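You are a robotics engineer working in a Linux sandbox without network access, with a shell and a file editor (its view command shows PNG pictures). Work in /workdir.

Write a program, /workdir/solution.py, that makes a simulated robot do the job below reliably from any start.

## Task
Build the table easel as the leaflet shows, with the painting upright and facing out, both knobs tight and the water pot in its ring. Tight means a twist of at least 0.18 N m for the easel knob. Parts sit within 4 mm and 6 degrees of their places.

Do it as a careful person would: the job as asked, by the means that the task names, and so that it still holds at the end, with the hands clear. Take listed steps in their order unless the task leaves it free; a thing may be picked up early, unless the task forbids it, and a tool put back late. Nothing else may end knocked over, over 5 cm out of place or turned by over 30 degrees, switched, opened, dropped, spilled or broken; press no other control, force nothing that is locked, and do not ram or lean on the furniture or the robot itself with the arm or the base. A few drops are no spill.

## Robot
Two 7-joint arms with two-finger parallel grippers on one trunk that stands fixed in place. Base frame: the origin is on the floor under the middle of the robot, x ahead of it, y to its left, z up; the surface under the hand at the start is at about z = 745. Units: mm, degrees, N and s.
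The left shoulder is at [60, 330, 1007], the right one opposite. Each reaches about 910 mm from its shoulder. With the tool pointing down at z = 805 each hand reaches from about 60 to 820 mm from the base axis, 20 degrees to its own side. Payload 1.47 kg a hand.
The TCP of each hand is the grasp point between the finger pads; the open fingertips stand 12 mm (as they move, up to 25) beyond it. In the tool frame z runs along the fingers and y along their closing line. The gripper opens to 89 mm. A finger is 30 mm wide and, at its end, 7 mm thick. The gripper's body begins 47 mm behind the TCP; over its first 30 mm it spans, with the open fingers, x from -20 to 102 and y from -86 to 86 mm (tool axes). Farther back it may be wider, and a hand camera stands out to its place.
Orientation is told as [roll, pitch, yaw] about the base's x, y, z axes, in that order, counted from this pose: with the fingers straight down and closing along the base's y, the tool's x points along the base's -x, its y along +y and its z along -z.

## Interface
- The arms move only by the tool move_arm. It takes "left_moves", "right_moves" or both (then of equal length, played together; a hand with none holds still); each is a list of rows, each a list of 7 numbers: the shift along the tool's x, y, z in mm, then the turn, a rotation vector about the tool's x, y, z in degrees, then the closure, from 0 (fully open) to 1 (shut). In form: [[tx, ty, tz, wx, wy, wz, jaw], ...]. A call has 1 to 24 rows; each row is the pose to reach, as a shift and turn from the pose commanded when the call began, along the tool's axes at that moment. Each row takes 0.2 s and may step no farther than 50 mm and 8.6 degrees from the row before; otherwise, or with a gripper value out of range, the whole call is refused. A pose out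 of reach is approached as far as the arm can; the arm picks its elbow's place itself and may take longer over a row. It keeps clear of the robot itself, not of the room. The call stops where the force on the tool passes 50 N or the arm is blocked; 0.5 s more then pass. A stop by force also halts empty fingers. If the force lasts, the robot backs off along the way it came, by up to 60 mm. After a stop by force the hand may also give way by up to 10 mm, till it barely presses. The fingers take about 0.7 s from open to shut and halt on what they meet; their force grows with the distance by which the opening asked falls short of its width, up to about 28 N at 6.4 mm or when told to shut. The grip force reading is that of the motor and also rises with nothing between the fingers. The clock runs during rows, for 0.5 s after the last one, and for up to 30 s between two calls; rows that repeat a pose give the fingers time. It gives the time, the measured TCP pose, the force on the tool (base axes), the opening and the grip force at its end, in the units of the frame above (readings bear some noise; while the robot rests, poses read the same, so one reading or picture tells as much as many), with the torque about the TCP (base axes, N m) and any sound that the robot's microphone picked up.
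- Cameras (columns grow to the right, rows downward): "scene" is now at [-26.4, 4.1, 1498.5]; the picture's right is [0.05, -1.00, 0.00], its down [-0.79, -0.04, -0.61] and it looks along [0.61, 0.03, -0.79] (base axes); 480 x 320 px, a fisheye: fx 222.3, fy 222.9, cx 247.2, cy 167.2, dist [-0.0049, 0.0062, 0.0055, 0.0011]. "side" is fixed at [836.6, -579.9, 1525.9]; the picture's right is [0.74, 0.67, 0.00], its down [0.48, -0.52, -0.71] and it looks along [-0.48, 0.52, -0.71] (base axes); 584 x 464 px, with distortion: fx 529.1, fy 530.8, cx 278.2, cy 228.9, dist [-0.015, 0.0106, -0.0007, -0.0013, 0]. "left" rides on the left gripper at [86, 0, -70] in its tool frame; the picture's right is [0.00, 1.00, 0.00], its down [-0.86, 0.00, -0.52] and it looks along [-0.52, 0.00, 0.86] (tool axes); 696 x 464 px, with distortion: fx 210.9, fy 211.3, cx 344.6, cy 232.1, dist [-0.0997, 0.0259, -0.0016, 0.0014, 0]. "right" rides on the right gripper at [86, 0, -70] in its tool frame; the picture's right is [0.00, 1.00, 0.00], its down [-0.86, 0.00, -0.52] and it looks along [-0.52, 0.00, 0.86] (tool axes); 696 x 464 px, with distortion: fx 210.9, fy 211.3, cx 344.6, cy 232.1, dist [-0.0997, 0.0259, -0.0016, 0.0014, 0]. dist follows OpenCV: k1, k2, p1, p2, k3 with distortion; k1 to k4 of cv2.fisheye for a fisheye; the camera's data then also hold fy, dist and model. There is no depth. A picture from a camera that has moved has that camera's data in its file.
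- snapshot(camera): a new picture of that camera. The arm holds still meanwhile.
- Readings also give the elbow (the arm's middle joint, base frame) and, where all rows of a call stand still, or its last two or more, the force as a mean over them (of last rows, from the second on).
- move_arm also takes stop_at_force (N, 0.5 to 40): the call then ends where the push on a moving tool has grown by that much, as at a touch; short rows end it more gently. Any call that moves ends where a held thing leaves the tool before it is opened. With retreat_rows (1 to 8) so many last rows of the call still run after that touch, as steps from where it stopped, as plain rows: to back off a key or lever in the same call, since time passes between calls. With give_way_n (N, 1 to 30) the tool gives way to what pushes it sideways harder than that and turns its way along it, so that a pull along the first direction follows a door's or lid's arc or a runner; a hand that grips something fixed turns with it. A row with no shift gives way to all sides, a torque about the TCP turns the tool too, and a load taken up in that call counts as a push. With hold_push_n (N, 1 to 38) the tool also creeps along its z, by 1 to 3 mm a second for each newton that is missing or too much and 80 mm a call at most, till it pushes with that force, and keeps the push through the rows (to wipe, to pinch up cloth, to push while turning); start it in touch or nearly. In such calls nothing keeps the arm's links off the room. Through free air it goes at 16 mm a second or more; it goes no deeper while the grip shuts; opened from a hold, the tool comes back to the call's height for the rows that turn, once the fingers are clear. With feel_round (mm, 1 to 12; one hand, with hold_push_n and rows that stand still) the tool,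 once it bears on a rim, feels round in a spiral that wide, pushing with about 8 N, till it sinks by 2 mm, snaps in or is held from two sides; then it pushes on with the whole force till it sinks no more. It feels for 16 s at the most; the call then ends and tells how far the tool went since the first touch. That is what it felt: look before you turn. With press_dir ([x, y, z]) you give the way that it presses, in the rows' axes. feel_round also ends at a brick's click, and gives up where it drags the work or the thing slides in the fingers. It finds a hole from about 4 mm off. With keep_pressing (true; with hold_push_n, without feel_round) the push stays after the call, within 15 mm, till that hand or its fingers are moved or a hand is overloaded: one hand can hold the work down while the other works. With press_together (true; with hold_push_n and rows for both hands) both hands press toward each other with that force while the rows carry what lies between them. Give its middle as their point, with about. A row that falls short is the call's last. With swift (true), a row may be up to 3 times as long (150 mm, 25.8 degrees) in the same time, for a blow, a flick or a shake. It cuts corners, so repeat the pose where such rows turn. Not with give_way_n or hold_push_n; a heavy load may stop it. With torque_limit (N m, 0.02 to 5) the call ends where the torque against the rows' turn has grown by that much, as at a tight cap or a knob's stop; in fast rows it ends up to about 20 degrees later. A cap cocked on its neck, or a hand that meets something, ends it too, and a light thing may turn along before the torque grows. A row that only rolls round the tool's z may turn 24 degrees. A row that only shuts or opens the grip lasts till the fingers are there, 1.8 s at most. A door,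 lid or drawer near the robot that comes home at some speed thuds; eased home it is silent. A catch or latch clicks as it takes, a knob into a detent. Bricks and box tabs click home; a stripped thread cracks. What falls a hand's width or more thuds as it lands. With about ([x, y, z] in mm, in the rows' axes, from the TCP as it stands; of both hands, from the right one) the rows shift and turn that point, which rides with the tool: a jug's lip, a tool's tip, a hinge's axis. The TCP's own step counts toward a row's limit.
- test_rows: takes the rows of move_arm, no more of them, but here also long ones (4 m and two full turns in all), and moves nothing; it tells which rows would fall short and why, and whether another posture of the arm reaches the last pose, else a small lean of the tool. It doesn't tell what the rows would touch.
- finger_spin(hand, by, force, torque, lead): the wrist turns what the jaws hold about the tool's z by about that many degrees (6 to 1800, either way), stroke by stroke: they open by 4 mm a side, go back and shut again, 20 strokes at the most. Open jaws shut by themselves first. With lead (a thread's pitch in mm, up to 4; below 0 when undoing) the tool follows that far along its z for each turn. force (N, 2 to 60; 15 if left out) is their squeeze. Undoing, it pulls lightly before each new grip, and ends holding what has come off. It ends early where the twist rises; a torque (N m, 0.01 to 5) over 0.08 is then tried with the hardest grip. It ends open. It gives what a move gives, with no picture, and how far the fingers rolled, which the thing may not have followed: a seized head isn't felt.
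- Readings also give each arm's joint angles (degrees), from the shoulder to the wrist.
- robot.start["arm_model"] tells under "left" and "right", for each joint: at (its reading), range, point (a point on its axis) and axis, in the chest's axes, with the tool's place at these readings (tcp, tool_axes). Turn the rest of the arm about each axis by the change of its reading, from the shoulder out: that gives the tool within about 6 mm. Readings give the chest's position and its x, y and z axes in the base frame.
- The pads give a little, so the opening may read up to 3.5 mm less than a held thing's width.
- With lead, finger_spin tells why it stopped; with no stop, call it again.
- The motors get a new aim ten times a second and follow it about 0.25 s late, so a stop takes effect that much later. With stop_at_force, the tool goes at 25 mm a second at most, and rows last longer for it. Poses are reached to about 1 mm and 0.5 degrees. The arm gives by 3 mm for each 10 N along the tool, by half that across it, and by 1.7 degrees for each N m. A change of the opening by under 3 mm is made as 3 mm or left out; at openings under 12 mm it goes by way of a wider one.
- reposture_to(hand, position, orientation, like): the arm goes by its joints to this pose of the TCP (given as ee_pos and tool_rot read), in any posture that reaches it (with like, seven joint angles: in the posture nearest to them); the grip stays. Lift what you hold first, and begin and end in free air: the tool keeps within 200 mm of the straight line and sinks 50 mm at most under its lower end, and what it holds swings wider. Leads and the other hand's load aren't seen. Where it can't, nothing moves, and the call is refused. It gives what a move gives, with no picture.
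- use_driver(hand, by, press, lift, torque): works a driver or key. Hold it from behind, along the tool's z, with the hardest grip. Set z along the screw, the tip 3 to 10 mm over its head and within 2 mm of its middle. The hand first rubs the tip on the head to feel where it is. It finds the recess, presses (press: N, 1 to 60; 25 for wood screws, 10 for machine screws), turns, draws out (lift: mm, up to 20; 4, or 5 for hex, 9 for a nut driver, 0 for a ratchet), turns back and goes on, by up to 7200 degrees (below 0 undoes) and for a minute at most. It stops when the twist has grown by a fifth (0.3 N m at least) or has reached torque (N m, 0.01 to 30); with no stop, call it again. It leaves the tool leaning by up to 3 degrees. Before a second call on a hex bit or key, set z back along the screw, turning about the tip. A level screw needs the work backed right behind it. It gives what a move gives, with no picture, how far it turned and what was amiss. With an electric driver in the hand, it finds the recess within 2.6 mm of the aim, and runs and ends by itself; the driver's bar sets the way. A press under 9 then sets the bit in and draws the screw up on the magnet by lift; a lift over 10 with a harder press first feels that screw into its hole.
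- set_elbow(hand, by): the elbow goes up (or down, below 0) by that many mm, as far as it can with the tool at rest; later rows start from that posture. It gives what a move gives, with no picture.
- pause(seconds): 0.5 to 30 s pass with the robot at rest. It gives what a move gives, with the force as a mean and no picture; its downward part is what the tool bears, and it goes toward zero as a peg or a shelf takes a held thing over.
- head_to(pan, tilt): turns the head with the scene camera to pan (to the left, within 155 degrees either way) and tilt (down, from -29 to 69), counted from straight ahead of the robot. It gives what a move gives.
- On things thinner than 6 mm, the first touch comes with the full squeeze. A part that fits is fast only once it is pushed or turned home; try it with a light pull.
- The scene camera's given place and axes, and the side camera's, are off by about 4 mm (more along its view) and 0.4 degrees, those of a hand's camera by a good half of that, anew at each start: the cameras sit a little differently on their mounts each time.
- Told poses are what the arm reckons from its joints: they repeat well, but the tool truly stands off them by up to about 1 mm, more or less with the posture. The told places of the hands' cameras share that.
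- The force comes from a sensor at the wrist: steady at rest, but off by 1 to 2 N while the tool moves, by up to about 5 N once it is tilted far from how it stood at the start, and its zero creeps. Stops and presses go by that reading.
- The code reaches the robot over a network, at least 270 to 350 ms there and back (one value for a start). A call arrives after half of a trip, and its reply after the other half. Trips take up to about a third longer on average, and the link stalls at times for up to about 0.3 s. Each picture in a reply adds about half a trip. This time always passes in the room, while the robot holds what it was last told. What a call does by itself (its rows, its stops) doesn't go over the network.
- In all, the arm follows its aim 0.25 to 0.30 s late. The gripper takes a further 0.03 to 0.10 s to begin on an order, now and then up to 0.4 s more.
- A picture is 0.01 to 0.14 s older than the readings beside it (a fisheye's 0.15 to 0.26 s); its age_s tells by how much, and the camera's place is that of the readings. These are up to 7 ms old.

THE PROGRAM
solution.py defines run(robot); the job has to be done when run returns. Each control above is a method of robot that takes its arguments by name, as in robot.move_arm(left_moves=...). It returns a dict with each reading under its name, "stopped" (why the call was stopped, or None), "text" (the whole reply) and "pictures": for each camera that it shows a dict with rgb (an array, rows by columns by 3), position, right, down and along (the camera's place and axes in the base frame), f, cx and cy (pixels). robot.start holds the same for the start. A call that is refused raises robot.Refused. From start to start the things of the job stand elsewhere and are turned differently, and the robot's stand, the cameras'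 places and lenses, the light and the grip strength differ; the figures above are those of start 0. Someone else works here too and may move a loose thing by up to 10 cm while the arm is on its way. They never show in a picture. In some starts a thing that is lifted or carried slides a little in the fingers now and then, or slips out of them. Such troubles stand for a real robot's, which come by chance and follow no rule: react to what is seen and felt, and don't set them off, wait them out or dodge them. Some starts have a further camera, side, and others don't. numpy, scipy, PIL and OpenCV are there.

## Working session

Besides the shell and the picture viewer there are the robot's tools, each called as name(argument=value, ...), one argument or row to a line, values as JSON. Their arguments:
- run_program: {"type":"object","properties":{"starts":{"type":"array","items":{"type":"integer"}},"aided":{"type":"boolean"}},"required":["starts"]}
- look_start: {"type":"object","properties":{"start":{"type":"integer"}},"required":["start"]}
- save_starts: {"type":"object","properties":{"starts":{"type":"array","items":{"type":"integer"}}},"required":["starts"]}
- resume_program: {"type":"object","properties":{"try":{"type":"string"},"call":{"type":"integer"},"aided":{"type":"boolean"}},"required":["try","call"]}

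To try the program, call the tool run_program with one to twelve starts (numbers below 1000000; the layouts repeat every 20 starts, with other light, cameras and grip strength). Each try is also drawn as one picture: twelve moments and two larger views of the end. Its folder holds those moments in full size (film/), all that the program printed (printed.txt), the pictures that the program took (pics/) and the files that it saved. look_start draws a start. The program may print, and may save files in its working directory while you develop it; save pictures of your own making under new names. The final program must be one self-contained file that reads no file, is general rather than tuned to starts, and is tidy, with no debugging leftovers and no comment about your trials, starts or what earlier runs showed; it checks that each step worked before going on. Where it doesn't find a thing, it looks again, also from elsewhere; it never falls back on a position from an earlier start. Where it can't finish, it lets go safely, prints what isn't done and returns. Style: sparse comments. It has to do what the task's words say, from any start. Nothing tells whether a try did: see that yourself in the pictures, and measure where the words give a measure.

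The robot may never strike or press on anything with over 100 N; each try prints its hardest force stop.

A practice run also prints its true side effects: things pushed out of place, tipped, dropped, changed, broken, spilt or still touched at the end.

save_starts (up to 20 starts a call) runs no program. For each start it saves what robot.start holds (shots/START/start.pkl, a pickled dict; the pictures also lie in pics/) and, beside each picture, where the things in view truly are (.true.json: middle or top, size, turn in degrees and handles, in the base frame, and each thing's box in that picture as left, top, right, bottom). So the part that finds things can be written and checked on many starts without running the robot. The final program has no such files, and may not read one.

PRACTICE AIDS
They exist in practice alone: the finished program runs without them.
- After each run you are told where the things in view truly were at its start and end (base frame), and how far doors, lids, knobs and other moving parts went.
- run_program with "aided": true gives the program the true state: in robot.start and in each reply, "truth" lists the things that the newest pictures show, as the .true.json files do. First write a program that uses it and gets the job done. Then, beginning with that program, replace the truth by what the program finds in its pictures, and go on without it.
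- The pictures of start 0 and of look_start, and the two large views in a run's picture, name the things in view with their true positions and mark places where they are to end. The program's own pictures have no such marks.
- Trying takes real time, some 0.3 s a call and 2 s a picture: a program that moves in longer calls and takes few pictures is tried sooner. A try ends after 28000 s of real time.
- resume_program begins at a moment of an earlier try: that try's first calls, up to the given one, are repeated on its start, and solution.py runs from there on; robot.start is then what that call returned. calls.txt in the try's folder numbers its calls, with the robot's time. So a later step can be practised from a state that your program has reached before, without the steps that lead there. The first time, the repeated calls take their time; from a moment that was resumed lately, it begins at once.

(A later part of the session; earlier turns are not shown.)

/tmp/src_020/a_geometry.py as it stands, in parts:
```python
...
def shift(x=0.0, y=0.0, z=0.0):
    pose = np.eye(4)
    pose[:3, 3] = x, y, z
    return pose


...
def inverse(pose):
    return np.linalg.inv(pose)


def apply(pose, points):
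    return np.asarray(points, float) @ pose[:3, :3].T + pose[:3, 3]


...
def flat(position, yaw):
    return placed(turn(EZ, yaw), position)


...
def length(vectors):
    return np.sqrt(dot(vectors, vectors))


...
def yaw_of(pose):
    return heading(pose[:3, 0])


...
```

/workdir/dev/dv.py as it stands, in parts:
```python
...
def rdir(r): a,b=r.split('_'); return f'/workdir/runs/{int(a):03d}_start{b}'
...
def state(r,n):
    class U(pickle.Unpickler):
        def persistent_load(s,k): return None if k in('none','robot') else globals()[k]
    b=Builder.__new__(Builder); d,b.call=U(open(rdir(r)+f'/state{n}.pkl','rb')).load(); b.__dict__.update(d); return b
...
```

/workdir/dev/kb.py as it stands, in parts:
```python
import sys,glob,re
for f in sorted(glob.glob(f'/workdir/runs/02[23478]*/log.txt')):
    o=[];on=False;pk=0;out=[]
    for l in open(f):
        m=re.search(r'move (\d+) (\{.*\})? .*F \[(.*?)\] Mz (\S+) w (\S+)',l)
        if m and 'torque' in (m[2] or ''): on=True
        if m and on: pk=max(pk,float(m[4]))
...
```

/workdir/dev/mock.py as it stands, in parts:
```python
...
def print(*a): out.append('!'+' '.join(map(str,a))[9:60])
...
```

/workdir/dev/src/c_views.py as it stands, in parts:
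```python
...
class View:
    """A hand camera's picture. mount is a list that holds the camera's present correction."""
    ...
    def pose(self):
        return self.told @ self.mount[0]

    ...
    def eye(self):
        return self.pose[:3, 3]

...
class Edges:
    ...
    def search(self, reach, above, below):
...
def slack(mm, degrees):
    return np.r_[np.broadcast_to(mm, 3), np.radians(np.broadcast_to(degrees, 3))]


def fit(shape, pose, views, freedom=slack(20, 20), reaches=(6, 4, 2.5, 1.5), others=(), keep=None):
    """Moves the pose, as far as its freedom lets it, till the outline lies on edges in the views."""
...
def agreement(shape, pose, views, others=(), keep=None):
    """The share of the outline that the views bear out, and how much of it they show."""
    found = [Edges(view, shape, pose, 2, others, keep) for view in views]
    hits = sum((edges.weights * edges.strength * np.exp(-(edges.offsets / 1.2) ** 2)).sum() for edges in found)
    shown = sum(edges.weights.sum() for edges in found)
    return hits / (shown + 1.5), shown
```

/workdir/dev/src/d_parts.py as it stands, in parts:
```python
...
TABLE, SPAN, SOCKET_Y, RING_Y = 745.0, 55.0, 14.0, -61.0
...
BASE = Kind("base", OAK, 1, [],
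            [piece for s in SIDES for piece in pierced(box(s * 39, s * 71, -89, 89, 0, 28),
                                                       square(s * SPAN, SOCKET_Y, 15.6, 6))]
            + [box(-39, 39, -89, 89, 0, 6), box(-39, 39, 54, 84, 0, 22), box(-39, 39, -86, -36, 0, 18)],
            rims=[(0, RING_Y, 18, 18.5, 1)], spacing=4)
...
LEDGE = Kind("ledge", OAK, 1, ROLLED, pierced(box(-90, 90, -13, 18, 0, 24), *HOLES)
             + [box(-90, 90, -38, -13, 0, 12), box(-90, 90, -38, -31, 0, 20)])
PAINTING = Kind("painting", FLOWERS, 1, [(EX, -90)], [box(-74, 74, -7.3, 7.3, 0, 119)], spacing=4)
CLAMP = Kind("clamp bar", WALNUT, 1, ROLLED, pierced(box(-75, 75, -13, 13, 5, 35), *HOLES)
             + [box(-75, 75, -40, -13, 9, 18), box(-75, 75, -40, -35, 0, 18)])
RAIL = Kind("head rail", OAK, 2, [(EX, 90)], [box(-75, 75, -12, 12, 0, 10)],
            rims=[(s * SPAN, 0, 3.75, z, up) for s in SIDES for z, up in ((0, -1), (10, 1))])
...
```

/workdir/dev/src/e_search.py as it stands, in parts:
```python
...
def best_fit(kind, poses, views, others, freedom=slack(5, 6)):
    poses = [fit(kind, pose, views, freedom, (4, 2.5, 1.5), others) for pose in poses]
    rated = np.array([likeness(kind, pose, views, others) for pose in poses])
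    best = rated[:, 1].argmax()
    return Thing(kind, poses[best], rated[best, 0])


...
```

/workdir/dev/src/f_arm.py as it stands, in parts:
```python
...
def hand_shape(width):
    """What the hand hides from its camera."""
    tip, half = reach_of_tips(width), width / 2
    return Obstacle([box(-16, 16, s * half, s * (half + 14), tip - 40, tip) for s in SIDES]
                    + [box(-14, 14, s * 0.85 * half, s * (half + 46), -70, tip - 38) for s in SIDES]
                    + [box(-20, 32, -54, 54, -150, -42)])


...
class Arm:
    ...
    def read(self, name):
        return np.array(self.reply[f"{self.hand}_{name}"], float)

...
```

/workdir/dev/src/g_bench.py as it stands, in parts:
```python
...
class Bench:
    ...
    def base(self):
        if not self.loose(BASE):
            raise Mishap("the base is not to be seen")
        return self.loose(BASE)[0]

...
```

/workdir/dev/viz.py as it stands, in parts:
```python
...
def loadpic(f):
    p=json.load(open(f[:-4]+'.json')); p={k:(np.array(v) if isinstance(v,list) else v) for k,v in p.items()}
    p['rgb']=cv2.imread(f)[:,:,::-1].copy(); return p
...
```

run_program(
  starts=[200,201,202,203,204,205,206,207],
)

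```text
start 200: the program ran to its end; ended at 1088 s after 536 calls; force stops 0; side effects: none; picture: runs/031_start200/film.png
truly, at the start (base frame, mm): easel base middle [444.0, -14.0, 759.0], turned 176.0 degrees; easel upright middle [525.0, 290.0, 872.0], turned -90.0 degrees; riser block middle [524.0, 339.0, 764.0], turned -116.0 degrees; easel upright middle [525.0, 220.0, 872.0], turned -90.0 degrees; riser block middle [500.0, 145.0, 764.0], turned -39.0 degrees; canvas ledge middle [408.0, 277.0, 765.0], turned -180.0 degrees; flower painting middle [520.0, -260.0, 813.0], turned -90.0 degrees; clamp bar middle [403.0, -378.0, 767.0], turned 86.0 degrees; head rail middle [290.0, 221.0, 766.0], turned -90.0 degrees; blue water pot middle [367.0, -207.0, 771.0], turned 101.0 degrees; easel knob middle [489.0, -377.0, 765.0], turned -10.0 degrees; easel knob middle [272.0, -422.0, 757.0], turned -166.0 degrees; easel fittings board middle [410.0, -260.0, 758.0], turned -90.0 degrees; easel parts board middle [410.0, 221.0, 761.0], turned -90.0 degrees; easel leaflet middle [706.0, -83.0, 878.0], turned -82.0 degrees
truly, at the end (base frame, mm): easel base middle [447.0, -12.0, 759.0], turned 173.0 degrees; easel upright middle [500.0, -34.0, 870.0], turned -7.0 degrees; riser block middle [500.0, -33.0, 784.0], turned -7.0 degrees; easel upright middle [391.0, -21.0, 870.0], turned -7.0 degrees; riser block middle [391.0, -20.0, 784.0], turned 84.0 degrees; canvas ledge middle [447.0, -17.0, 807.0], turned 173.0 degrees; flower painting middle [450.0, -4.0, 867.0], turned 173.0 degrees; clamp bar middle [447.0, -16.0, 937.0], turned 173.0 degrees; head rail middle [445.0, -31.0, 972.0], turned -7.0 degrees; blue water pot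 middle [455.0, 49.0, 769.0], turned -118.0 degrees; easel knob middle [391.0, -24.0, 989.0], turned -67.0 degrees; easel knob middle [499.0, -37.0, 989.0], turned -149.0 degrees; yellow t-shirt middle [555.0, -586.0, 773.0], its own corners (two of the hem, then the upper outer ends) [[492.0, -568.0, 747.0], [521.0, -655.0, 747.0], [551.0, -682.0, 746.0], [511.0, -504.0, 746.0]], the middle of its top edge [655.0, -607.0, 747.0], 20% lying open; easel fittings board middle [410.0, -260.0, 758.0], turned -90.0 degrees
Held up: the fingers missed the riser.
A knob is tightened with 0.26 N m.
A knob is tightened with 0.30 N m.
Held up: the water pot has moved.
The easel is built.

start 201: the program ran to its end; ended at 1454 s after 690 calls; force stops 0; side effects: none; picture: runs/031_start201/film.png
truly, at the start (base frame, mm): easel base middle [447.0, -33.0, 759.0], turned -98.0 degrees; easel upright middle [508.0, 286.0, 872.0], turned -91.0 degrees; riser block middle [493.0, 381.0, 756.0], turned -97.0 degrees; easel upright middle [507.0, 216.0, 872.0], turned -91.0 degrees; riser block middle [319.0, 151.0, 764.0], turned 123.0 degrees; canvas ledge middle [398.0, 332.0, 765.0], turned -82.0 degrees; flower painting middle [492.0, -262.0, 813.0], turned -91.0 degrees; clamp bar middle [402.0, -261.0, 773.0], turned -91.0 degrees; head rail middle [272.0, 220.0, 766.0], turned -91.0 degrees; blue water pot middle [322.0, -217.0, 771.0], turned 143.0 degrees; easel knob middle [272.0, -421.0, 757.0], turned 152.0 degrees; easel knob middle [331.0, -416.0, 757.0], turned -159.0 degrees; easel parts board middle [392.0, 218.0, 761.0], turned -91.0 degrees; easel fittings board middle [382.0, -261.0, 758.0], turned -91.0 degrees; easel leaflet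 middle [752.0, 45.0, 878.0], turned -94.0 degrees
truly, at the end (base frame, mm): easel base middle [447.0, -33.0, 759.0], turned -98.0 degrees; easel upright middle [468.0, 19.0, 870.0], turned -99.0 degrees; riser block middle [468.0, 20.0, 784.0], turned -98.0 degrees; easel upright middle [453.0, -89.0, 870.0], turned -99.0 degrees; riser block middle [453.0, -89.0, 784.0], turned -8.0 degrees; canvas ledge middle [451.0, -33.0, 807.0], turned -98.0 degrees; flower painting middle [438.0, -32.0, 867.0], turned -98.0 degrees; clamp bar middle [447.0, -33.0, 937.0], turned -98.0 degrees; head rail middle [460.0, -35.0, 972.0], turned -98.0 degrees; blue water pot middle [387.0, -24.0, 769.0], turned 6.0 degrees; easel knob middle [469.0, 19.0, 989.0], turned 123.0 degrees; easel knob middle [453.0, -89.0, 989.0], turned -15.0 degrees; yellow t-shirt middle [555.0, -586.0, 773.0], its own corners (two of the hem, then the upper outer ends) [[492.0, -568.0, 747.0], [521.0, -655.0, 747.0], [551.0, -682.0, 746.0], [511.0, -504.0, 746.0]], the middle of its top edge [655.0, -607.0, 747.0], 20% lying open; easel fittings board middle [382.0, -261.0, 758.0], turned -91.0 degrees
A knob is tightened with 0.28 N m.
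Held up: the fingers missed the knob.
Held up: the fingers missed the knob.
Held up: the fingers missed the knob.
Held up: the fingers missed the knob.
Held up: the fingers missed the knob.
Held up: the fingers missed the knob.
Held up: the fingers missed the knob.
Held up: the fingers missed the knob.
Held up: the fingers missed the knob.
A knob is tightened with 0.27 N m.
The easel is built.

start 202: the program ran to its end; ended at 1052 s after 539 calls; force stops 0; side effects: none; picture: runs/031_start202/film.png
truly, at the start (base frame, mm): easel base middle [456.0, -10.0, 759.0], turned 82.0 degrees; easel upright middle [575.0, 290.0, 872.0], turned -90.0 degrees; riser block middle [482.0, 300.0, 764.0], turned 89.0 degrees; easel upright middle [575.0, 220.0, 872.0], turned -90.0 degrees; riser block middle [485.0, 209.0, 764.0], turned 16.0 degrees; canvas ledge middle [422.0, 220.0, 765.0], turned -90.0 degrees; flower painting middle [570.0, -260.0, 813.0], turned -90.0 degrees; clamp bar middle [425.0, -333.0, 767.0], turned -90.0 degrees; head rail middle [340.0, 220.0, 766.0], turned -90.0 degrees; blue water pot middle [322.0, -204.0, 771.0], turned 132.0 degrees; easel knob middle [489.0, -417.0, 757.0], turned 159.0 degrees; easel knob middle [329.0, -427.0, 757.0], turned 77.0 degrees; easel parts board middle [460.0, 220.0, 761.0], turned -90.0 degrees; easel fittings board middle [460.0, -260.0, 758.0], turned -90.0 degrees
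truly, at the end (base frame, mm): easel base middle [456.0, -10.0, 759.0], turned 82.0 degrees; easel upright middle [450.0, 46.0, 870.0], turned -98.0 degrees; riser block middle [450.0, 46.0, 784.0], turned -9.0 degrees; easel upright middle [435.0, -62.0, 870.0], turned -99.0 degrees; riser block middle [435.0, -63.0, 784.0], turned -98.0 degrees; canvas ledge middle [453.0, -9.0, 807.0], turned 82.0 degrees; flower painting middle [466.0, -12.0, 867.0], turned 82.0 degrees; clamp bar middle [456.0, -10.0, 937.0], turned 82.0 degrees; head rail middle [441.0, -8.0, 972.0], turned -98.0 degrees; blue water pot middle [517.0, -20.0, 769.0], turned -179.0 degrees; easel knob middle [434.0, -62.0, 989.0], turned 80.0 degrees; easel knob middle [450.0, 46.0, 989.0], turned 4.0 degrees
A knob is tightened with 0.30 N m.
A knob is tightened with 0.27 N m.
The easel is built.

start 203: the program ran to its end; ended at 1025 s after 540 calls; force stops 0; side effects: none; picture: runs/031_start203/film.png
truly, at the start (base frame, mm): easel base middle [531.0, 23.0, 759.0], turned -99.0 degrees; easel upright middle [621.0, 335.0, 872.0], turned -95.0 degrees; riser block middle [505.0, 410.0, 761.0], turned 23.0 degrees; easel upright middle [616.0, 265.0, 872.0], turned -95.0 degrees; riser block middle [571.0, 262.0, 764.0], turned -163.0 degrees; canvas ledge middle [463.0, 278.0, 765.0], turned -95.0 degrees; flower painting middle [626.0, -205.0, 813.0], turned -90.0 degrees; clamp bar middle [537.0, -206.0, 773.0], turned -90.0 degrees; head rail middle [381.0, 285.0, 766.0], turned -95.0 degrees; blue water pot middle [459.0, -199.0, 771.0], turned -96.0 degrees; easel knob middle [704.0, -255.0, 757.0], turned 155.0 degrees; easel knob middle [387.0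, -256.0, 765.0], turned -109.0 degrees; easel fittings board middle [516.0, -206.0, 758.0], turned -90.0 degrees; easel parts board middle [501.0, 275.0, 761.0], turned -95.0 degrees
truly, at the end (base frame, mm): easel base middle [531.0, 23.0, 759.0], turned -99.0 degrees; easel upright middle [553.0, 75.0, 870.0], turned 80.0 degrees; riser block middle [553.0, 75.0, 784.0], turned 81.0 degrees; easel upright middle [537.0, -33.0, 870.0], turned -99.0 degrees; riser block middle [537.0, -33.0, 784.0], turned 172.0 degrees; canvas ledge middle [535.0, 23.0, 807.0], turned -99.0 degrees; flower painting middle [521.0, 24.0, 867.0], turned -99.0 degrees; clamp bar middle [532.0, 23.0, 937.0], turned -99.0 degrees; head rail middle [544.0, 21.0, 972.0], turned -99.0 degrees; blue water pot middle [471.0, 33.0, 769.0], turned 108.0 degrees; easel knob middle [553.0, 75.0, 989.0], turned 25.0 degrees; easel knob middle [537.0, -33.0, 989.0], turned 44.0 degrees
Held up: the upright slipped out of the fingers.
A knob is tightened with 0.26 N m.
A knob is tightened with 0.26 N m.
The easel is built.

start 204: the program ran to its end; ended at 1053 s after 543 calls; force stops 0; side effects: none; picture: runs/031_start204/film.png
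truly, at the start (base frame, mm): easel base middle [446.0, 12.0, 759.0], turned -105.0 degrees; easel upright middle [618.0, 368.0, 872.0], turned -88.0 degrees; riser block middle [534.0, 327.0, 764.0], turned 97.0 degrees; easel upright middle [620.0, 298.0, 872.0], turned -88.0 degrees; riser block middle [614.0, 249.0, 764.0], turned 82.0 degrees; canvas ledge middle [467.0, 293.0, 765.0], turned -88.0 degrees; flower painting middle [648.0, -252.0, 813.0], turned -89.0 degrees; clamp bar middle [559.0, -253.0, 773.0], turned -89.0 degrees; head rail middle [385.0, 290.0, 766.0], turned -88.0 degrees; blue water pot middle [496.0, -190.0, 771.0], turned 93.0 degrees; easel knob middle [408.0, -272.0, 765.0], turned 137.0 degrees; easel knob middle [345.0, -312.0, 757.0], turned -103.0 degrees; easel fittings board middle [538.0, -253.0, 758.0], turned -89.0 degrees; easel parts board middle [505.0, 294.0, 761.0], turned -88.0 degrees
truly, at the end (base frame, mm): easel base middle [446.0, 12.0, 759.0], turned -105.0 degrees; easel upright middle [475.0, 61.0, 870.0], turned 73.0 degrees; riser block middle [474.0, 61.0, 784.0], turned 165.0 degrees; easel upright middle [446.0, -44.0, 870.0], turned 74.0 degrees; riser block middle [445.0, -44.0, 784.0], turned 76.0 degrees; canvas ledge middle [450.0, 11.0, 807.0], turned -105.0 degrees; flower painting middle [439.0, 14.0, 867.0], turned -106.0 degrees; clamp bar middle [447.0, 12.0, 937.0], turned -106.0 degrees; head rail middle [460.0, 9.0, 972.0], turned 76.0 degrees; blue water pot middle [387.0, 29.0, 769.0], turned -144.0 degrees; easel knob middle [446.0, -44.0, 989.0], turned -64.0 degrees; easel knob middle [475.0, 61.0, 989.0], turned -86.0 degrees
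Held up: the upright slipped out of the fingers.
A knob is tightened with 0.27 N m.
A knob is tightened with 0.24 N m.
The easel is built.

start 205: the program ran to its end; ended at 1092 s after 557 calls; force stops 0; side effects: none; picture: runs/031_start205/film.png
truly, at the start (base frame, mm): easel base middle [526.0, -74.0, 759.0], turned -96.0 degrees; easel upright middle [625.0, 240.0, 872.0], turned -90.0 degrees; riser block middle [599.0, 303.0, 761.0], turned -80.0 degrees; easel upright middle [625.0, 170.0, 872.0], turned -90.0 degrees; riser block middle [555.0, 150.0, 764.0], turned -90.0 degrees; canvas ledge middle [472.0, 170.0, 765.0], turned -90.0 degrees; flower painting middle [629.0, -305.0, 813.0], turned -90.0 degrees; clamp bar middle [540.0, -305.0, 773.0], turned -90.0 degrees; head rail middle [390.0, 170.0, 766.0], turned -90.0 degrees; blue water pot middle [475.0, -261.0, 771.0], turned 101.0 degrees; easel knob middle [336.0, -373.0, 757.0], turned 178.0 degrees; easel knob middle [560.0, -456.0, 757.0], turned -173.0 degrees; easel fittings board middle [519.0, -306.0, 758.0], turned -90.0 degrees; easel parts board middle [510.0, 170.0, 761.0], turned -90.0 degrees
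truly, at the end (base frame, mm): easel base middle [526.0, -74.0, 759.0], turned -96.0 degrees; easel upright middle [547.0, -21.0, 870.0], turned -97.0 degrees; riser block middle [546.0, -21.0, 784.0], turned 84.0 degrees; easel upright middle [536.0, -130.0, 870.0], turned -6.0 degrees; riser block middle [534.0, -130.0, 784.0], turned -6.0 degrees; canvas ledge middle [531.0, -74.0, 807.0], turned -96.0 degrees; flower painting middle [518.0, -73.0, 867.0], turned -96.0 degrees; clamp bar middle [529.0, -74.0, 937.0], turned -96.0 degrees; head rail middle [543.0, -76.0, 972.0], turned 85.0 degrees; blue water pot middle [465.0, -67.0, 769.0], turned -10.0 degrees; easel knob middle [537.0, -130.0, 989.0], turned -71.0 degrees; easel knob middle [549.0, -21.0, 989.0], turned 170.0 degrees
Held up: the fingers missed the clamp bar.
A knob is tightened with 0.25 N m.
A knob is tightened with 0.25 N m.
The easel is built.

start 206: the program ran to its end; ended at 1022 s after 518 calls; force stops 0; side effects: none; picture: runs/031_start206/film.png
truly, at the start (base frame, mm): easel base middle [464.0, 4.0, 759.0], turned -88.0 degrees; easel upright middle [567.0, 297.0, 872.0], turned -93.0 degrees; riser block middle [550.0, 356.0, 762.0], turned 85.0 degrees; easel upright middle [564.0, 227.0, 872.0], turned -93.0 degrees; riser block middle [541.0, 154.0, 764.0], turned 118.0 degrees; canvas ledge middle [411.0, 235.0, 765.0], turned -93.0 degrees; flower painting middle [570.0, -260.0, 813.0], turned -90.0 degrees; clamp bar middle [472.0, -291.0, 773.0], turned -89.0 degrees; head rail middle [329.0, 239.0, 766.0], turned -93.0 degrees; blue water pot middle [370.0, -228.0, 771.0], turned 105.0 degrees; easel knob middle [297.0, -283.0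, 759.0], turned -88.0 degrees; easel knob middle [445.0, -402.0, 757.0], turned -77.0 degrees; easel fittings board middle [460.0, -260.0, 758.0], turned -90.0 degrees; easel parts board middle [449.0, 233.0, 761.0], turned -93.0 degrees
truly, at the end (base frame, mm): easel base middle [464.0, 4.0, 759.0], turned -88.0 degrees; easel upright middle [477.0, 60.0, 870.0], turned 90.0 degrees; riser block middle [477.0, 60.0, 784.0], turned -88.0 degrees; easel upright middle [480.0, -50.0, 870.0], turned 91.0 degrees; riser block middle [480.0, -50.0, 784.0], turned 91.0 degrees; canvas ledge middle [468.0, 4.0, 807.0], turned -88.0 degrees; flower painting middle [456.0, 3.0, 867.0], turned -88.0 degrees; clamp bar middle [465.0, 4.0, 937.0], turned -88.0 degrees; head rail middle [479.0, 5.0, 972.0], turned 92.0 degrees; blue water pot middle [404.0, 2.0, 769.0], turned -10.0 degrees; easel knob middle [481.0, -50.0, 989.0], turned -9.0 degrees; easel knob middle [478.0, 60.0, 989.0], turned -103.0 degrees
A knob is tightened with 0.28 N m.
A knob is tightened with 0.27 N m.
The easel is built.

start 207: the program ran to its end; ended at 982 s after 506 calls; force stops 0; side effects: none; picture: runs/031_start207/film.png
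truly, at the start (base frame, mm): easel base middle [556.0, -26.0, 759.0], turned -77.0 degrees; easel upright middle [675.0, 290.0, 872.0], turned -90.0 degrees; riser block middle [676.0, 386.0, 756.0], turned 33.0 degrees; easel upright middle [675.0, 220.0, 872.0], turned -90.0 degrees; riser block middle [683.0, 162.0, 764.0], turned 33.0 degrees; canvas ledge middle [544.0, 295.0, 765.0], turned -90.0 degrees; flower painting middle [670.0, -260.0, 813.0], turned -90.0 degrees; clamp bar middle [581.0, -260.0, 773.0], turned -90.0 degrees; head rail middle [440.0, 220.0, 766.0], turned -90.0 degrees; blue water pot middle [448.0, -207.0, 771.0], turned -148.0 degrees; easel knob middle [516.0, -321.0, 765.0], turned -117.0 degrees; easel knob middle [494.0, -422.0, 757.0], turned 52.0 degrees; easel fittings board middle [560.0, -260.0, 758.0], turned -90.0 degrees; easel parts board middle [560.0, 220.0, 761.0], turned -90.0 degrees
truly, at the end (base frame, mm): easel base middle [556.0, -26.0, 759.0], turned -78.0 degrees; easel upright middle [558.0, 31.0, 870.0], turned -78.0 degrees; riser block middle [557.0, 31.0, 784.0], turned 12.0 degrees; easel upright middle [582.0, -76.0, 870.0], turned -78.0 degrees; riser block middle [581.0, -76.0, 784.0], turned 101.0 degrees; canvas ledge middle [560.0, -25.0, 807.0], turned -78.0 degrees; flower painting middle [547.0, -29.0, 867.0], turned -78.0 degrees; clamp bar middle [557.0, -25.0, 937.0], turned -78.0 degrees; head rail middle [571.0, -22.0, 972.0], turned 103.0 degrees; blue water pot middle [496.0, -38.0, 769.0], turned 74.0 degrees; easel knob middle [583.0, -75.0, 989.0], turned 79.0 degrees; easel knob middle [560.0, 31.0, 989.0], turned 180.0 degrees
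A knob is tightened with 0.29 N m.
A knob is tightened with 0.26 N m.
The easel is built.
```

```bash
cd /workdir
ls runs/031_start200/pics | tail -30 | tr '\n' ' '; cat runs/031_start200/pics/$(ls runs/031_start200/pics | grep json | tail -1); grep -n -A8 "def loadpic" dev/viz.py; ./lg 28_120 283 384 Mf | cut -c1-170 | head -40
```

```text
546_right.json 546_right.png 549_right.json 549_right.png 551_right.json 551_right.png 555_right.json 555_right.png 557_right.json 557_right.png 559_right.json 559_right.png 562_right.json 562_right.png 564_right.json 564_right.png 567_right.json 567_right.png 571_right.json 571_right.png 573_right.json 573_right.png 577_right.json 577_right.png 579_right.json 579_right.png 585_right.json 585_right.png 587_right.json 587_right.png {"position": [478.2, 228.8, 900.9], "right": [0.9927, -0.1202, 0.0015], "down": [-0.0682, -0.5526, 0.8306], "along": [-0.099, -0.8247, -0.5569], "f": 210.9, "cx": 344.6, "cy": 232.1, "fy": 211.3, "dist": [-0.0997, 0.0259, -0.0016, 0.0014, 0], "model": "radial", "age_s": 0.046}3:def loadpic(f):
4-    p=json.load(open(f[:-4]+'.json')); p={k:(np.array(v) if isinstance(v,list) else v) for k,v in p.items()}
5-    p['rgb']=cv2.imread(f)[:,:,::-1].copy(); return p
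6-def project(p,X):
7-    X=np.asarray(X,float); d=X-p['position']
8-    x,y,z=d@p['right'],d@p['down'],d@p['along']
9-    k=p['dist']
10-    if p['model']=='fisheye':
11-        r=np.hypot(x,y)+1e-9; th=np.arctan2(r,z); t2=th*th
283 r 1 [444.9 -28.5 1029.9] [0 0 175.7] F [0.1 0 -0.3] Mz 0 w 27.5 
284 r 3 [391.9 -23.9 1027.2] [0 0 175.7] F [0.2 0.1 -0.2] Mz 0.01 w 27.5 
285 r 8 {2.5} [391.9 -24.1 1011.1] [0 0 175.7] F [-0.2 -0.2 -0.1] Mz 0 w 27.5 
286 r 1 [391.9 -24.2 1011.1] [0 0 175.7] F [0 -0.2 0.1] Mz 0 w 42 
287 r 7 [391.5 -24 1011.5] [0.1 0 -57] F [0.1 -0.3 0.1] Mz 0.02 w 42 
288 r 1 [391.6 -24 1014.2] [0.1 0 -57.3] F [0.2 -0.1 0] Mz -0.01 w 42 
289 r 1 [391.6 -24.1 1014.3] [0.1 0 -57.3] F [0 -0.1 0.1] Mz -0.01 w 27.5 
290 r 9 {T0.1} [391.1 -24.5 1013.5] [0.1 0 147.6] F [-0.1 -0.3 0.5] Mz 0.03 w 27.5 
291 r 1 [391.2 -23.2 1013.5] [0.1 0.1 147.5] F [0 -0.2 -0.2] Mz 0 w 41.5 
292 r 9 [391.9 -24.3 1013] [-0.1 0 -56.9] F [-0.2 -0.5 0.2] Mz -0.01 w 41.5 
293 r 1 [391.9 -24.2 1013.9] [-0.1 0 -57.3] F [0 -0.2 0] Mz 0 w 41.5 
294 r 1 [391.9 -24.2 1013.8] [-0.1 0 -57.3] F [0.1 -0.3 0] Mz 0 w 27.5 
295 r 9 {T0.1} [391.4 -23.9 1013.1] [0.2 0.1 147.5] F [-0.4 -0.5 3.4] Mz 0.03 w 27.5 
296 r 1 [391.4 -24.1 1012.1] [0.2 0.1 147.5] F [-0.3 -0.4 0.1] Mz 0.02 w 41.5 
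297 r 9 [391.1 -23.3 1012.3] [0 -0.1 -57.1] F [0.1 0 -0.2] Mz 0 w 41.5 
298 r 1 [391.2 -23.3 1012.6] [0 -0.1 -57.4] F [0 -0.1 -0.2] Mz 0 w 41.5 
299 r 1 [391.4 -23.6 1013.8] [0 -0.1 -57.4] F [0 -0.3 0.3] Mz 0 w 28 
300 r 9 {T0.1} [391.3 -24.4 1013] [0.2 0 147.2] F [-0.3 -0.4 3.8] Mz 0.03 w 28 
301 r 1 [391.4 -23.8 1012.5] [0.2 0 147.6] F [0 -0.1 0] Mz 0 w 42 
302 r 9 [391.3 -23.9 1012.2] [0 -0.1 -57] F [0.3 -0.4 -0.2] Mz 0 w 42 
303 r 1 [391.3 -24 1013] [0 -0.1 -57.3] F [0 -0.3 -0.3] Mz 0 w 42 
304 r 1 [391.3 -24 1012.9] [0 -0.1 -57.3] F [0.1 -0.3 -0.3] Mz 0 w 27.5 
305 r 9 {T0.1} [390.8 -24.2 1012.3] [0.3 0 147.8] F [0.1 0 0.6] Mz 0.02 w 27.5 
306 r 1 [391.7 -24.4 1012.3] [0.3 0 147.5] F [-0.2 -0.2 -0.1] Mz 0 w 42 
307 r 9 [391.1 -24 1011.7] [0 -0.1 -57.3] F [0.2 -0.3 -0.2] Mz -0.01 w 42 
308 r 1 [390.9 -24 1012.6] [0.1 -0.1 -57.3] F [-0.1 -0.1 -0.1] Mz 0 w 42 
309 r 1 [390.9 -23.9 1012.6] [0 -0.2 -57.3] F [-0.2 -0.1 -0.2] Mz 0 w 27.5 
310 r 9 {T0.1} [391.2 -23.8 1011.9] [0.3 0.1 147.5] F [-0.1 -0.1 1.8] Mz 0.03 w 27.5 
311 r 1 [391.5 -24 1011.1] [0.2 0.1 147.5] F [-0.1 -0.1 -0.1] Mz 0.01 w 42.5 
312 r 9 [391.5 -23.5 1011.4] [0 -0.1 -57.1] F [0.3 0.1 -0.1] Mz -0.01 w 42.5 
313 r 1 [391.7 -23.7 1011.5] [0 -0.1 -57.4] F [0.1 -0.2 0.3] Mz 0.01 w 42.5 
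314 r 1 [391.6 -23.6 1012.4] [0.1 -0.1 -57.4] F [0.1 -0.4 2.6] Mz 0.01 w 27.5 
315 r 9 {T0.1} [391.9 -23.8 1011.7] [0.2 0.1 147.3] F [-0.5 -0.5 3.2] Mz 0.03 w 27.5 
316 r 1 [391.7 -23.8 1011.1] [0.2 0.1 147.7] F [0.1 -0.3 -0.2] Mz -0.01 w 42 
317 r 9 [391.6 -23.8 1010.7] [0 -0.1 -56.9] F [-0.2 0 -0.2] Mz -0.01 w 42 
318 r 1 [391.6 -23.4 1012] [0.1 -0.1 -57.2] F [0.1 -0.2 -0.4] Mz -0.01 w 42 
319 r 1 [391.6 -23.4 1012] [0.1 -0.1 -57.2] F [0.1 -0.1 -0.3] Mz -0.01 w 28 
320 r 9 {T0.1} [391.7 -24.3 1011.1] [0 0 147.3] F [-0.2 -0.3 1.5] Mz 0.01 w 28 
321 r 1 [391.7 -24.3 1010.8] [0 0.1 147.5] F [0.1 -0.2 0.1] Mz -0.02 w 42 
322 r 9 [391.6 -24.4 1010.6] [0.1 0 -57.2] F [0.2 -0.2 -0.1] Mz 0 w 42 
```

```bash
cd /workdir; ./lg 28_120 355 392 fj | cut -c1-170 | sed -n '1,6p;26,45p'; ./lg 28_120 508 556 fj | cut -c1-170 | tail -32
```

```text
355 r 9 {T0.1} [391.2 -24.1 1009.1] [0.1 -0.2 161] F [-0.5 -0.3 1.1] Mz -0.06 w 28 J [38 82 31] stopped in row 9 (right hand): the torque grew by the amount asked; the co
356 r 4 [391.3 -24.2 1009] [0.2 -0.3 156.8] F [-0.7 -0.2 -0.3] Mz 0.06 w 28 J [39 83 34] 
357 r 4 [390.9 -24.1 1009.1] [0.2 -0.2 152.2] F [-0.6 -0.2 0] Mz 0.06 w 28 J [40 83 38] 
358 r 4 [391.1 -24.1 1009.1] [0.2 -0.3 147.8] F [-0.6 -0.4 0.1] Mz 0.07 w 28 J [40 84 42] 
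359 r 4 [391.3 -23.9 1009.1] [0.3 -0.3 143.3] F [-0.4 -1.4 0] Mz 0.04 w 27.5 J [42 85 46] 
360 r 4 [391.1 -24.4 1009] [0.3 -0.3 138.8] F [-0.4 -0.5 0] Mz 0.08 w 27.5 J [42 86 50] 
380 r 4 [390.4 -23.5 1009] [-0.2 0.2 -99.8] F [-3 -0.5 2.8] Mz 0.2 w 27.5 J [17 71 -51] 
381 r 4 [390.8 -23.2 1009.2] [-0.3 0.2 -104.2] F [-3.4 -0.4 2.7] Mz 0.21 w 27.5 J [17 72 -47] 
382 r 4 [390.7 -24.1 1009.1] [-0.2 0.1 -108.6] F [-2.7 0.1 1] Mz 0.2 w 27.5 J [18 72 -43] 
383 r 1 [391.7 -24 1008.2] [-0.3 0.1 -109.2] F [0.2 -0.4 0.2] Mz -0.01 w 39.5 J [18 72 -42] 
384 r 3 [390.7 -24.3 1043.7] [-0.2 0.1 -109.2] F [0.1 -0.5 -0.2] Mz 0 w 40 J [17 77 -42] 
386 r 4 [400.5 84.5 1043.5] [0.2 0.2 -109.3] F [0 -0.2 -0.1] Mz 0 w 88.8 J [24 82 -36] 
387 BASE True [0.3 -2.4 0][0 0 -2] 0.75 239 
387 ACCEPT? [0.2 0.8 -3.5] t0 merits 0.52 0.68 
387 DONE knob [389.3 -19.7 991] y173.5 t0 m0.79 
387 === STEP 9 knob [-55 14 232] cpu 70
387 PLAN 0.8 right g0 [-2.3 1.2 0 164.5] True
388 r 22 [258.9 -469.9 924.3] [-0.1 -0.1 164.3] F [-0.2 -0.2 0.3] Mz -0.01 w 88.8 J [7 65 -26] 
390 r 4 [259.4 -364.4 922.9] [0.1 0 164.2] F [-0.1 -0.3 -0.1] Mz 0 w 88.8 J [19 75 -13] 
391 LOCATE [-2.5 -0.3 -3] knob [271.7 -422 755.4] y6.7 t0 m0.69 
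391 PLAN 1.1 right g0 [0 0 0 -173.3] True
392 r 4 [272.5 -421.1 838.2] [0.1 0.1 -173.2] F [0.5 -0.5 0.3] Mz 0 w 47.5 J [13 47 -39] 
525 r 24 [402.5 -217.6 909.8] [-3.9 6.1 -117.7] F [0.2 -0.1 -0.1] Mz -0.01 w 0 J [-42 65 -12] 
526 r 10 [416.6 -220.3 936] [-0.1 -0.1 -55.9] F [0.3 0 0] Mz 0 w 0 J [-50 81 -64] 
527 r 1 [416.7 -220.1 936] [-0.2 -0.1 -55.8] F [0.3 -0.1 0] Mz 0 w 88.8 J [-50 81 -65] 
529 r 4 [312 -222.4 936] [0.1 -0.2 -55.8] F [0.2 0.1 0.5] Mz -0.01 w 88.5 J [-45 85 -57] 
531 r 4 [385.1 -148.9 935.5] [-0.3 -0.1 -55.8] F [0.1 -0.1 0.3] Mz 0 w 88.5 J [-46 76 -56] 
532 LOCATE [31.2 2.2 -1.2] water pot [399.5 -204.6 769.6] y0.4 t0 m0.47 
532 PLAN 1.5 right g1 [17.6 17.8 0 135.4] True
533 r 24 [415.2 -213.2 969.7] [-10.9 -17.8 167.3] F [0.2 0.1 -0.4] Mz -0.01 w 53.5 J [-6 74 38] 
534 r 9 [421.7 -225.6 857.2] [-0.3 -25.2 135.6] F [-0.2 0.2 -0.1] Mz 0 w 53.5 J [5 59 50] 
536 r 1 [419.4 -221.8 849.4] [-0.1 -25 139.1] F [-0.3 0.1 -0.1] Mz -0.01 w 53.5 J [2 59 49] 
537 r 12 {5} [401.7 -206.7 799] [-0.1 -25 139.1] F [-0.1 -0.2 -0.3] Mz -0.01 w 53.5 J [-1 49 53] 
538 r 1 [401.6 -206.8 799] [-0.1 -25 139.1] F [-0.3 -0.2 -0.2] Mz -0.02 w 33.5 J [-1 49 53] 
540 r 5 [402.2 -206.9 849.2] [-0.1 -25 139] F [-0.7 -0.2 -0.7] Mz -0.04 w 33.5 J [6 57 49] 
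541 HELD 0.68/0.62 
542 r 24 [423.1 72.4 1015.3] [-0.3 5.6 -108.9] F [-0.1 0.3 0] Mz -0.02 w 33.5 J [12 67 -31] 
543 r 8 [514.7 63.1 835.5] [0.2 -24.8 -96.3] F [0.3 -0.3 0.7] Mz -0.02 w 33.5 J [16 87 -49] 
544 HELD 0.61/0.62 
545 r 2 [453 52.3 843] [0.1 -24.9 -96.3] F [0.4 0.1 0.4] Mz -0.03 w 33.5 J [13 81 -46] 
546 HELD 0.72/0.62 
546 BASE True [0.6 1 -0][0 0 -0.3] 0.25 484 
547 r 2 [452.6 51.2 822.8] [0.1 -24.9 -96.8] F [0 -0.2 0.6] Mz 0.01 w 33.5 J [14 78 -45] 
548 r 10 {2.5} [453.2 51.4 804] [0.1 -24.9 -96.8] F [0 0 0.6] Mz 0 w 33.5 J [15 77 -45] 
549 r 12 {3} [452.9 51.3 796.6] [0.1 -24.9 -96.8] F [0.2 0 1.2] Mz -0.01 w 33.5 J [16 76 -45] TOUCH
550 r 1 [452.8 51.3 796.6] [0.1 -24.9 -96.8] F [0.1 -0.1 1] Mz -0.01 w 45.5 J [16 76 -45] 
551 r 6 [452.7 50.7 873.4] [0.1 -24.9 -96.8] F [0.1 -0.4 0.6] Mz -0.02 w 45.5 J [14 84 -46] 
553 r 2 [460.8 120.3 872.9] [0.1 -25.2 -96.9] F [0 -0.2 0.8] Mz -0.01 w 88.8 J [19 99 -42] 
554 BASE True [-0.1 -0.2 0][0 0 0] 0.35 455 
554 ACCEPT? [-0.5 -0.5 -0.9] t0.3 merits 0.57 0.59 
554 DONE water pot [452.5 48 770.2] y173.3 t0 m0.47 
554 !! The easel is built.
555 r 24 [298.6 -412.9 1173.7] [-1.1 0.2 -166.1] F [0.2 0 -0.1] Mz -0.01 w 88.8 J [-26 114 7] 
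556 r 7 [250.4 -530 1060.6] [0.1 -0.1 180] F [0.3 -0.1 0.1] Mz 0 w 88.8 J [-42 112 8] 
```

```bash
cd /workdir/dev; cat > t36.py <<'E'
from dv import *
import os
r=sys.argv[1]; B=flat([*map(float,sys.argv[2:4]),TABLE],float(sys.argv[4])); first=int(sys.argv[5])
for f in sorted(glob.glob(rdir(r)+'/pics/*.png')):
    n=int(os.path.basename(f).split('_')[0])
    if n<first: continue
    v=View(loadpic(f),[np.eye(4)]); cam=np.eye(4); cam[:3,:3]=np.array([[0,1,0],[-.857,0,-.515],[-.515,0,.857]]).T; cam[:3,3]=86,0,-70
    tool=v.pose@inverse(cam); v.blockers=[(hand_shape(w),tool,2.5) for w in (28,88)]
    if length(tool[:2,3]-B[:2,3])>200: continue
    seats=[(LEDGE,(0,14,50)),(PAINTING,(0,-8,62)),(CLAMP,(0,14,173)),(RAIL,(0,14,222))]
    O=[(k,B@shift(*p)) for k,p in seats]
    b=fit(BASE,B,[v],slack([5,5,3],[.05,.05,3]),others=O); O=[(k,b@shift(*p)) for k,p in seats]
    out=[]
    for i in (2,3):
        t=best_fit(O[i][0],[O[i][1]@shift(y=y) for y in (-4,0,4)],[v],O[:i]+O[i+1:],slack([4,4,.5],[.05,.05,1])); out+=[*(inverse(O[i][1])@t.pose)[:2,3],t.merit]
    print(n,np.round(tool[:3,3]),np.round(b[:3,3],1),'%.1f %.2f'%(yaw_of(b),agreement(BASE,b,[v],O)[0]),np.round(out,1))
E
python3 t36.py 31_200 445 -13 174.5 270; echo; python3 t36.py 31_205 526 -74 -96 260
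```

```text
271 [ 404.  -80. 1067.] [448.8 -13.7 743.3] 175.7 0.45 [-0.2  5.4  0.2  0.1 -0.5  0.1]
273 [ 412.   31. 1068.] [448.7 -13.  742.5] 175.4 0.56 [ 0.7 -3.8  0.2 -0.9 -3.8  0.1]
275 [ 447.  -27. 1060.] [448.7 -13.5 743. ] 175.4 0.33 [-0.1 -0.8  0.  -0.9  0.8  0. ]
282 [ 447.  -28. 1060.] [449.1 -13.4 742.6] 175.5 0.74 [-0.3 -0.7  0.7  0.2 -0.8  0.1]
284 [ 455.   82. 1059.] [449.  -13.  742.1] 175.4 0.71 [-0.8  1.4  0.7  0.9  7.   0.1]
302 [ 401.  -78. 1035.] [445.5 -13.  743.5] 175.7 0.40 [ 0.8 -2.9  0.5  0.1  4.3  0.1]
304 [ 408.   29. 1036.] [445.8 -12.4 743.4] 175.4 0.54 [-1.4  0.5  0.4  0.4 -3.1  0.1]
306 [ 443.  -26. 1036.] [445.7 -12.6 744.4] 175.5 0.63 [-1.2 -0.9  0.5  0.5  5.   0.2]
312 [ 445.  -28. 1035.] [445.9 -12.8 744.8] 175.5 0.81 [ 0.5 -0.8  0.6 -1.2  0.4  0.8]
314 [ 454.   82. 1036.] [446.1 -12.7 744.8] 175.7 0.81 [-1.   1.5  0.6 -0.6  1.   0.8]
331 [ 345.  -75. 1042.] [448.8 -13.4 743.4] 175.6 0.70 [-0.8 -1.3  0.3 -1.2  0.8  0.8]
333 [ 354.   34. 1041.] [449.2 -13.3 743.2] 175.5 0.79 [-0.8  0.5  0.3 -1.2  1.   0.7]
336 [ 389.  -21. 1044.] [448.8 -13.5 743.3] 175.5 0.82 [-2.  -0.6  0.4 -0.7  0.6  0.7]
437 [ 391.  -22. 1044.] [448.7  -7.9 743.6] 173.3 0.81 [-1.3  2.6  0.4 -0.5  3.2  0.6]
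439 [ 400.   87. 1044.] [448.9  -7.8 742.9] 173.3 0.73 [-1.3  4.4  0.7  0.6  2.9  0.6]
453 [ 453.  -81. 1043.] [452.  -12.5 742.5] 173.4 0.61 [0.7 1.7 0.3 1.3 2.9 0.8]
456 [ 467.   28. 1043.] [452.3 -12.  742.6] 173.2 0.70 [1.  3.4 0.2 1.4 3.2 0.8]
458 [ 500.  -32. 1043.] [447.  -11.3 743.1] 173.1 0.45 [1.7 2.3 0.3 0.3 2.9 0.2]
544 [ 500.  -36. 1043.] [451.1 -15.4 742.6] 173.2 0.65 [1.9 1.  0.4 1.3 4.2 0.4]
546 [ 512.   73. 1043.] [451.2 -15.  742.7] 173.1 0.73 [ 2.   2.8  0.4 -0.9  4.2  0.5]
549 [ 412. -183.  938.] [445.7  -8.8 742.2] 173.2 0.70 [-0. -4.  0. -0. -4.  0.]
559 [ 421. -180.  934.] [450.3 -14.5 741.3] 173.3 0.60 [ 0.7 -5.3  0.6 -0.  -0.4  0.2]
577 [519.  62. 835.] [449.8  -9.1 747.1] 174.3 0.21 [ 0. -4.  0.  0. -4.  0.]
579 [457.  51. 844.] [447.1 -11.2 745.3] 174.3 0.24 [-0. -4.  0. -0. -4.  0.]
585 [456.  53. 874.] [447.2 -12.3 743.5] 173.5 0.27 [ 0. -4.  0.  0. -4.  0.]
587 [465. 122. 874.] [447.8 -12.8 741.7] 173.2 0.45 [ 0. -4.  0.  0. -4.  0.]

268 [ 489.  -29. 1056.] [526.9 -73.7 743. ] -95.6 0.52 [-0.7 -3.1  0.2  1.5 -3.4  0.1]
271 [ 598.  -41. 1056.] [527.5 -73.9 742.8] -95.8 0.46 [ 0.2 -3.2  0.  -0.4  4.1  0.1]
273 [ 540.  -73. 1056.] [526.7 -74.1 743.9] -95.4 0.29 [-1.1  0.3  0.  -0.7  3.5  0. ]
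280 [ 539.  -75. 1055.] [527.5 -74.2 743.5] -95.8 0.79 [-0.  -1.4  0.8  0.6 -1.4  0.2]
282 [ 430.  -65. 1055.] [527.2 -73.7 744.4] -95.5 0.77 [ 0.4  0.3  0.8 -1.2  7.   0.1]
301 [ 483. -107. 1045.] [524.  -71.3 745.1] -95.8 0.67 [ 1.5  0.7  0.5  0.  -2.9  0.2]
303 [ 602.  -59. 1032.] [524.1 -71.5 745.5] -95.7 0.44 [-0.5  0.4  0.5 -2.2 -1.2  0.1]
305 [ 541.  -73. 1035.] [524.1 -71.5 745.9] -95.8 0.64 [ 0.6 -0.7  0.5 -0.8  6.7  0.2]
311 [ 541.  -74. 1036.] [524.2 -71.2 745.6] -95.8 0.77 [ 1.9 -0.7  0.5  0.2  1.1  0.6]
313 [ 432.  -64. 1036.] [523.9 -71.4 745.6] -95.9 0.78 [1.8 2.4 0.7 0.2 1.6 0.5]
332 [ 585. -176. 1040.] [524.9 -73.9 743.7] -95.7 0.79 [ 2.7 -1.2  0.4  0.5  0.8  0.8]
334 [ 475. -165. 1041.] [524.9 -73.6 743.6] -95.8 0.80 [2.7 0.6 0.5 0.6 1.  0.6]
336 [ 534. -132. 1042.] [525.3 -73.5 744. ] -95.7 0.86 [ 1.1 -0.8  0.5  1.1  0.6  0.7]
446 [ 534. -130. 1042.] [525.5 -73.1 743.9] -95.7 0.73 [-0.8  0.3  0.3  0.8  0.8  0.6]
448 [ 424. -119. 1042.] [525.7 -72.5 744.4] -95.8 0.85 [-0.1  0.4  0.4 -0.6 -0.1  0.3]
463 [ 596.  -65. 1042.] [525.3 -73.9 742.9] -95.9 0.69 [1.6 0.1 0.4 1.2 1.8 0.7]
465 [ 487.  -54. 1042.] [525.2 -73.5 743.2] -95.8 0.76 [1.7 2.  0.4 1.2 1.9 0.8]
467 [ 545.  -20. 1042.] [525.2 -73.6 743.6] -95.9 0.71 [2.  1.7 0.6 0.9 1.7 0.3]
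579 [ 549.  -20. 1043.] [525.6 -72.9 743.3] -96.0 0.68 [0.9 0.7 0.5 0.8 2.5 0.3]
581 [ 440.   -9. 1042.] [525.3 -72.4 743.1] -96.1 0.74 [1.1 2.6 0.5 1.1 2.9 0.5]
585 [ 475. -201. 1005.] [526.4 -72.7 742.9] -95.9 0.72 [-2.9 -0.4  0.6 -0.4  1.6  0.3]
592 [ 475. -263.  799.] [526.7 -72.4 742.5] -96.4 0.61 [ 0. -4.  0.  0. -4.  0.]
594 [ 475. -263.  849.] [527.  -71.9 743.5] -96.6 0.31 [ 0. -4.  0.  0. -4.  0.]
597 [467.  -2. 835.] [527.2 -74.4 743.6] -96.0 0.56 [-0. -4.  0. -0. -4.  0.]
599 [462. -64. 843.] [526.9 -73.9 743.7] -95.7 0.58 [ 0. -4.  0.  0. -4.  0.]
605 [462. -65. 873.] [526.9 -74.2 743.5] -95.8 0.57 [ 0. -4.  0.  0. -4.  0.]
607 [352. -54. 873.] [526.6 -74.1 742.8] -96.0 0.68 [ 0. -4.  0. -0. -4.  0.]
```

```bash
cd /workdir
cd dev; cat > t37.py <<'E'
from dv import *
import os,re
for f in sorted(glob.glob('/workdir/runs/%s*/state10.pkl'%sys.argv[1])):
    r=f.split('/')[-2].replace('start','')[1:]; L=open(rdir(r)+'/log.txt').read().split('\n'); out=[]
    for s in (8,9):
        b=state(r,s); b1=state(r,s+1); M=[l for l in L if l[:1]=='[' and b.call<int(l.split()[0][1:])<=b1.call]
        P=np.array([[float(x) for x in re.search(r'\} \[(.*?)\]',l)[1].split()] for l in M if "'torque'" in l])
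        F=np.array([[float(x) for x in re.search(r'F \[(.*?)\]',l)[1].split()] for l in M[-40:] if 'move 4 ' in l])
        p=apply(inverse(b.base.pose),P[-3:].mean(0))[:2]; p-=[np.sign(p[0])*55,14]
        acc=[l for l in M if 'ACCEPT' in l][-1].split('?')[1].split(']')[0]+']'
        out.append('%s F%.1f acc %s'%(np.round(p,1),length(F[:,:2]).max(),re.sub(r'\s+',' ',acc)))
    print(r,' | '.join(out))
E
python3 t37.py '02[478]'
```

```text
24_100 [0.2 0.7] F2.4 acc  [ 0.9 1.1 -0.2] | [-0.9  3. ] F2.1 acc  [ 0.9 0.5 -0.4]
24_101 [-0.   2.1] F1.6 acc  [-0.5 0.3 -0.1] | [0.3 2.7] F1.3 acc  [-0.5 3.5 -0.3]
24_104 [-1.2  1. ] F0.9 acc  [ 0.3 -0.1 -0.1] | [ 0.1 -1. ] F1.7 acc  [ 0.1 -0.5 -0. ]
24_109 [-0.8 -0. ] F0.9 acc  [-1.1 -0.4 -1.2] | [-1.8  0.5] F0.7 acc  [-0.7 -0.2 -1.2]
24_110 [-0.1  0.5] F0.6 acc  [-0.1 1.4 -0.7] | [-0.2 -1.5] F0.8 acc  [-0.2 -0.6 -0.6]
24_113 [0.7 2.1] F0.8 acc  [-0.4 0.5 0.3] | [-1.8  2.6] F0.9 acc  [-0. 1.4 0.9]
24_117 [0.3 0.1] F1.1 acc  [ 0. 1.2 -1.7] | [-0.2  0.1] F0.9 acc  [-0.3 0.5 -1.5]
27_102 [ 1.5 -1.5] F1.2 acc  [-0.5 1.7 -1.8] | [-2.   4.1] F2.5 acc  [-1.5 2.2 -1.2]
27_103 [0. 3.] F0.5 acc  [-0.4 -0.1 -1.3] | [-0.1  2.7] F0.5 acc  [-0.1 2.1 -0.9]
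27_105 [1.4 0.7] F1.4 acc  [ 0.5 0.5 -1.2] | [0.3 2.8] F1.4 acc  [ 0.1 2.6 -1.2]
27_106 [1.7 1.4] F0.5 acc  [0.2 0.2 0.3] | [1.5 3.7] F0.6 acc  [0.1 3.3 0.4]
27_107 [0.9 2.4] F1.5 acc  [-0.4 0.8 -1.1] | [0. 2.] F0.6 acc  [-0.5 0.5 -1.1]
27_108 [0.2 0.1] F0.3 acc  [ 0.3 1.2 -1.4] | [-0.3  1. ] F0.7 acc  [-0.6 0.9 -0.7]
27_112 [-0.8  1.1] F0.7 acc  [-0.5 -0.3 -0.7] | [-0.5  0.3] F1.1 acc  [-0.5 0.7 0. ]
27_114 [-0.5 -0.2] F0.9 acc  [ 0.1 -0.6 -0.4] | [1.3 0.9] F0.6 acc  [ 0.4 0.9 -0.6]
28_115 [0.3 0.6] F1.0 acc  [-0.6 1.5 -1.7] | [0.3 0.4] F0.6 acc  [-0.3 0.7 -1.7]
28_116 [-1.   0.8] F1.4 acc  [-0.4 0.7 -2.1] | [-0.2  2.3] F1.4 acc  [-0.6 0.8 -1.6]
28_118 [0.8 1.7] F1.6 acc  [ 0.1 0.2 -0.5] | [0.7 2.5] F1.6 acc  [ 0.5 1.8 -0.5]
28_119 [0.5 1. ] F1.6 acc  [-0.6 1.2 -0.5] | [-1.1 -1.1] F2.2 acc  [ 0.8 0.5 -1.5]
28_120 [-1.6  1.6] F3.4 acc  [ 0.2 0.8 -3.5] | [ 0.6 -0. ] F1.1 acc  [ 0.6 0.6 -2.2]
28_126 [-2.1 -2.4] F0.8 acc  [ 0.3 0.6 -1.2] | [0.5 0.3] F0.6 acc  [ 0.4 0.8 -1.5]
28_131 [-0.8 -0.5] F0.4 acc  [ 0.3 0.1 -0.6] | [0.1 1.1] F0.4 acc  [-0.3 1.4 -0.8]
28_133 [1.7 0.2] F1.0 acc  [ 0.6 -0. -0.7] | [-0.4  0.6] F0.4 acc  [-1. 0.5 -0.1]
```

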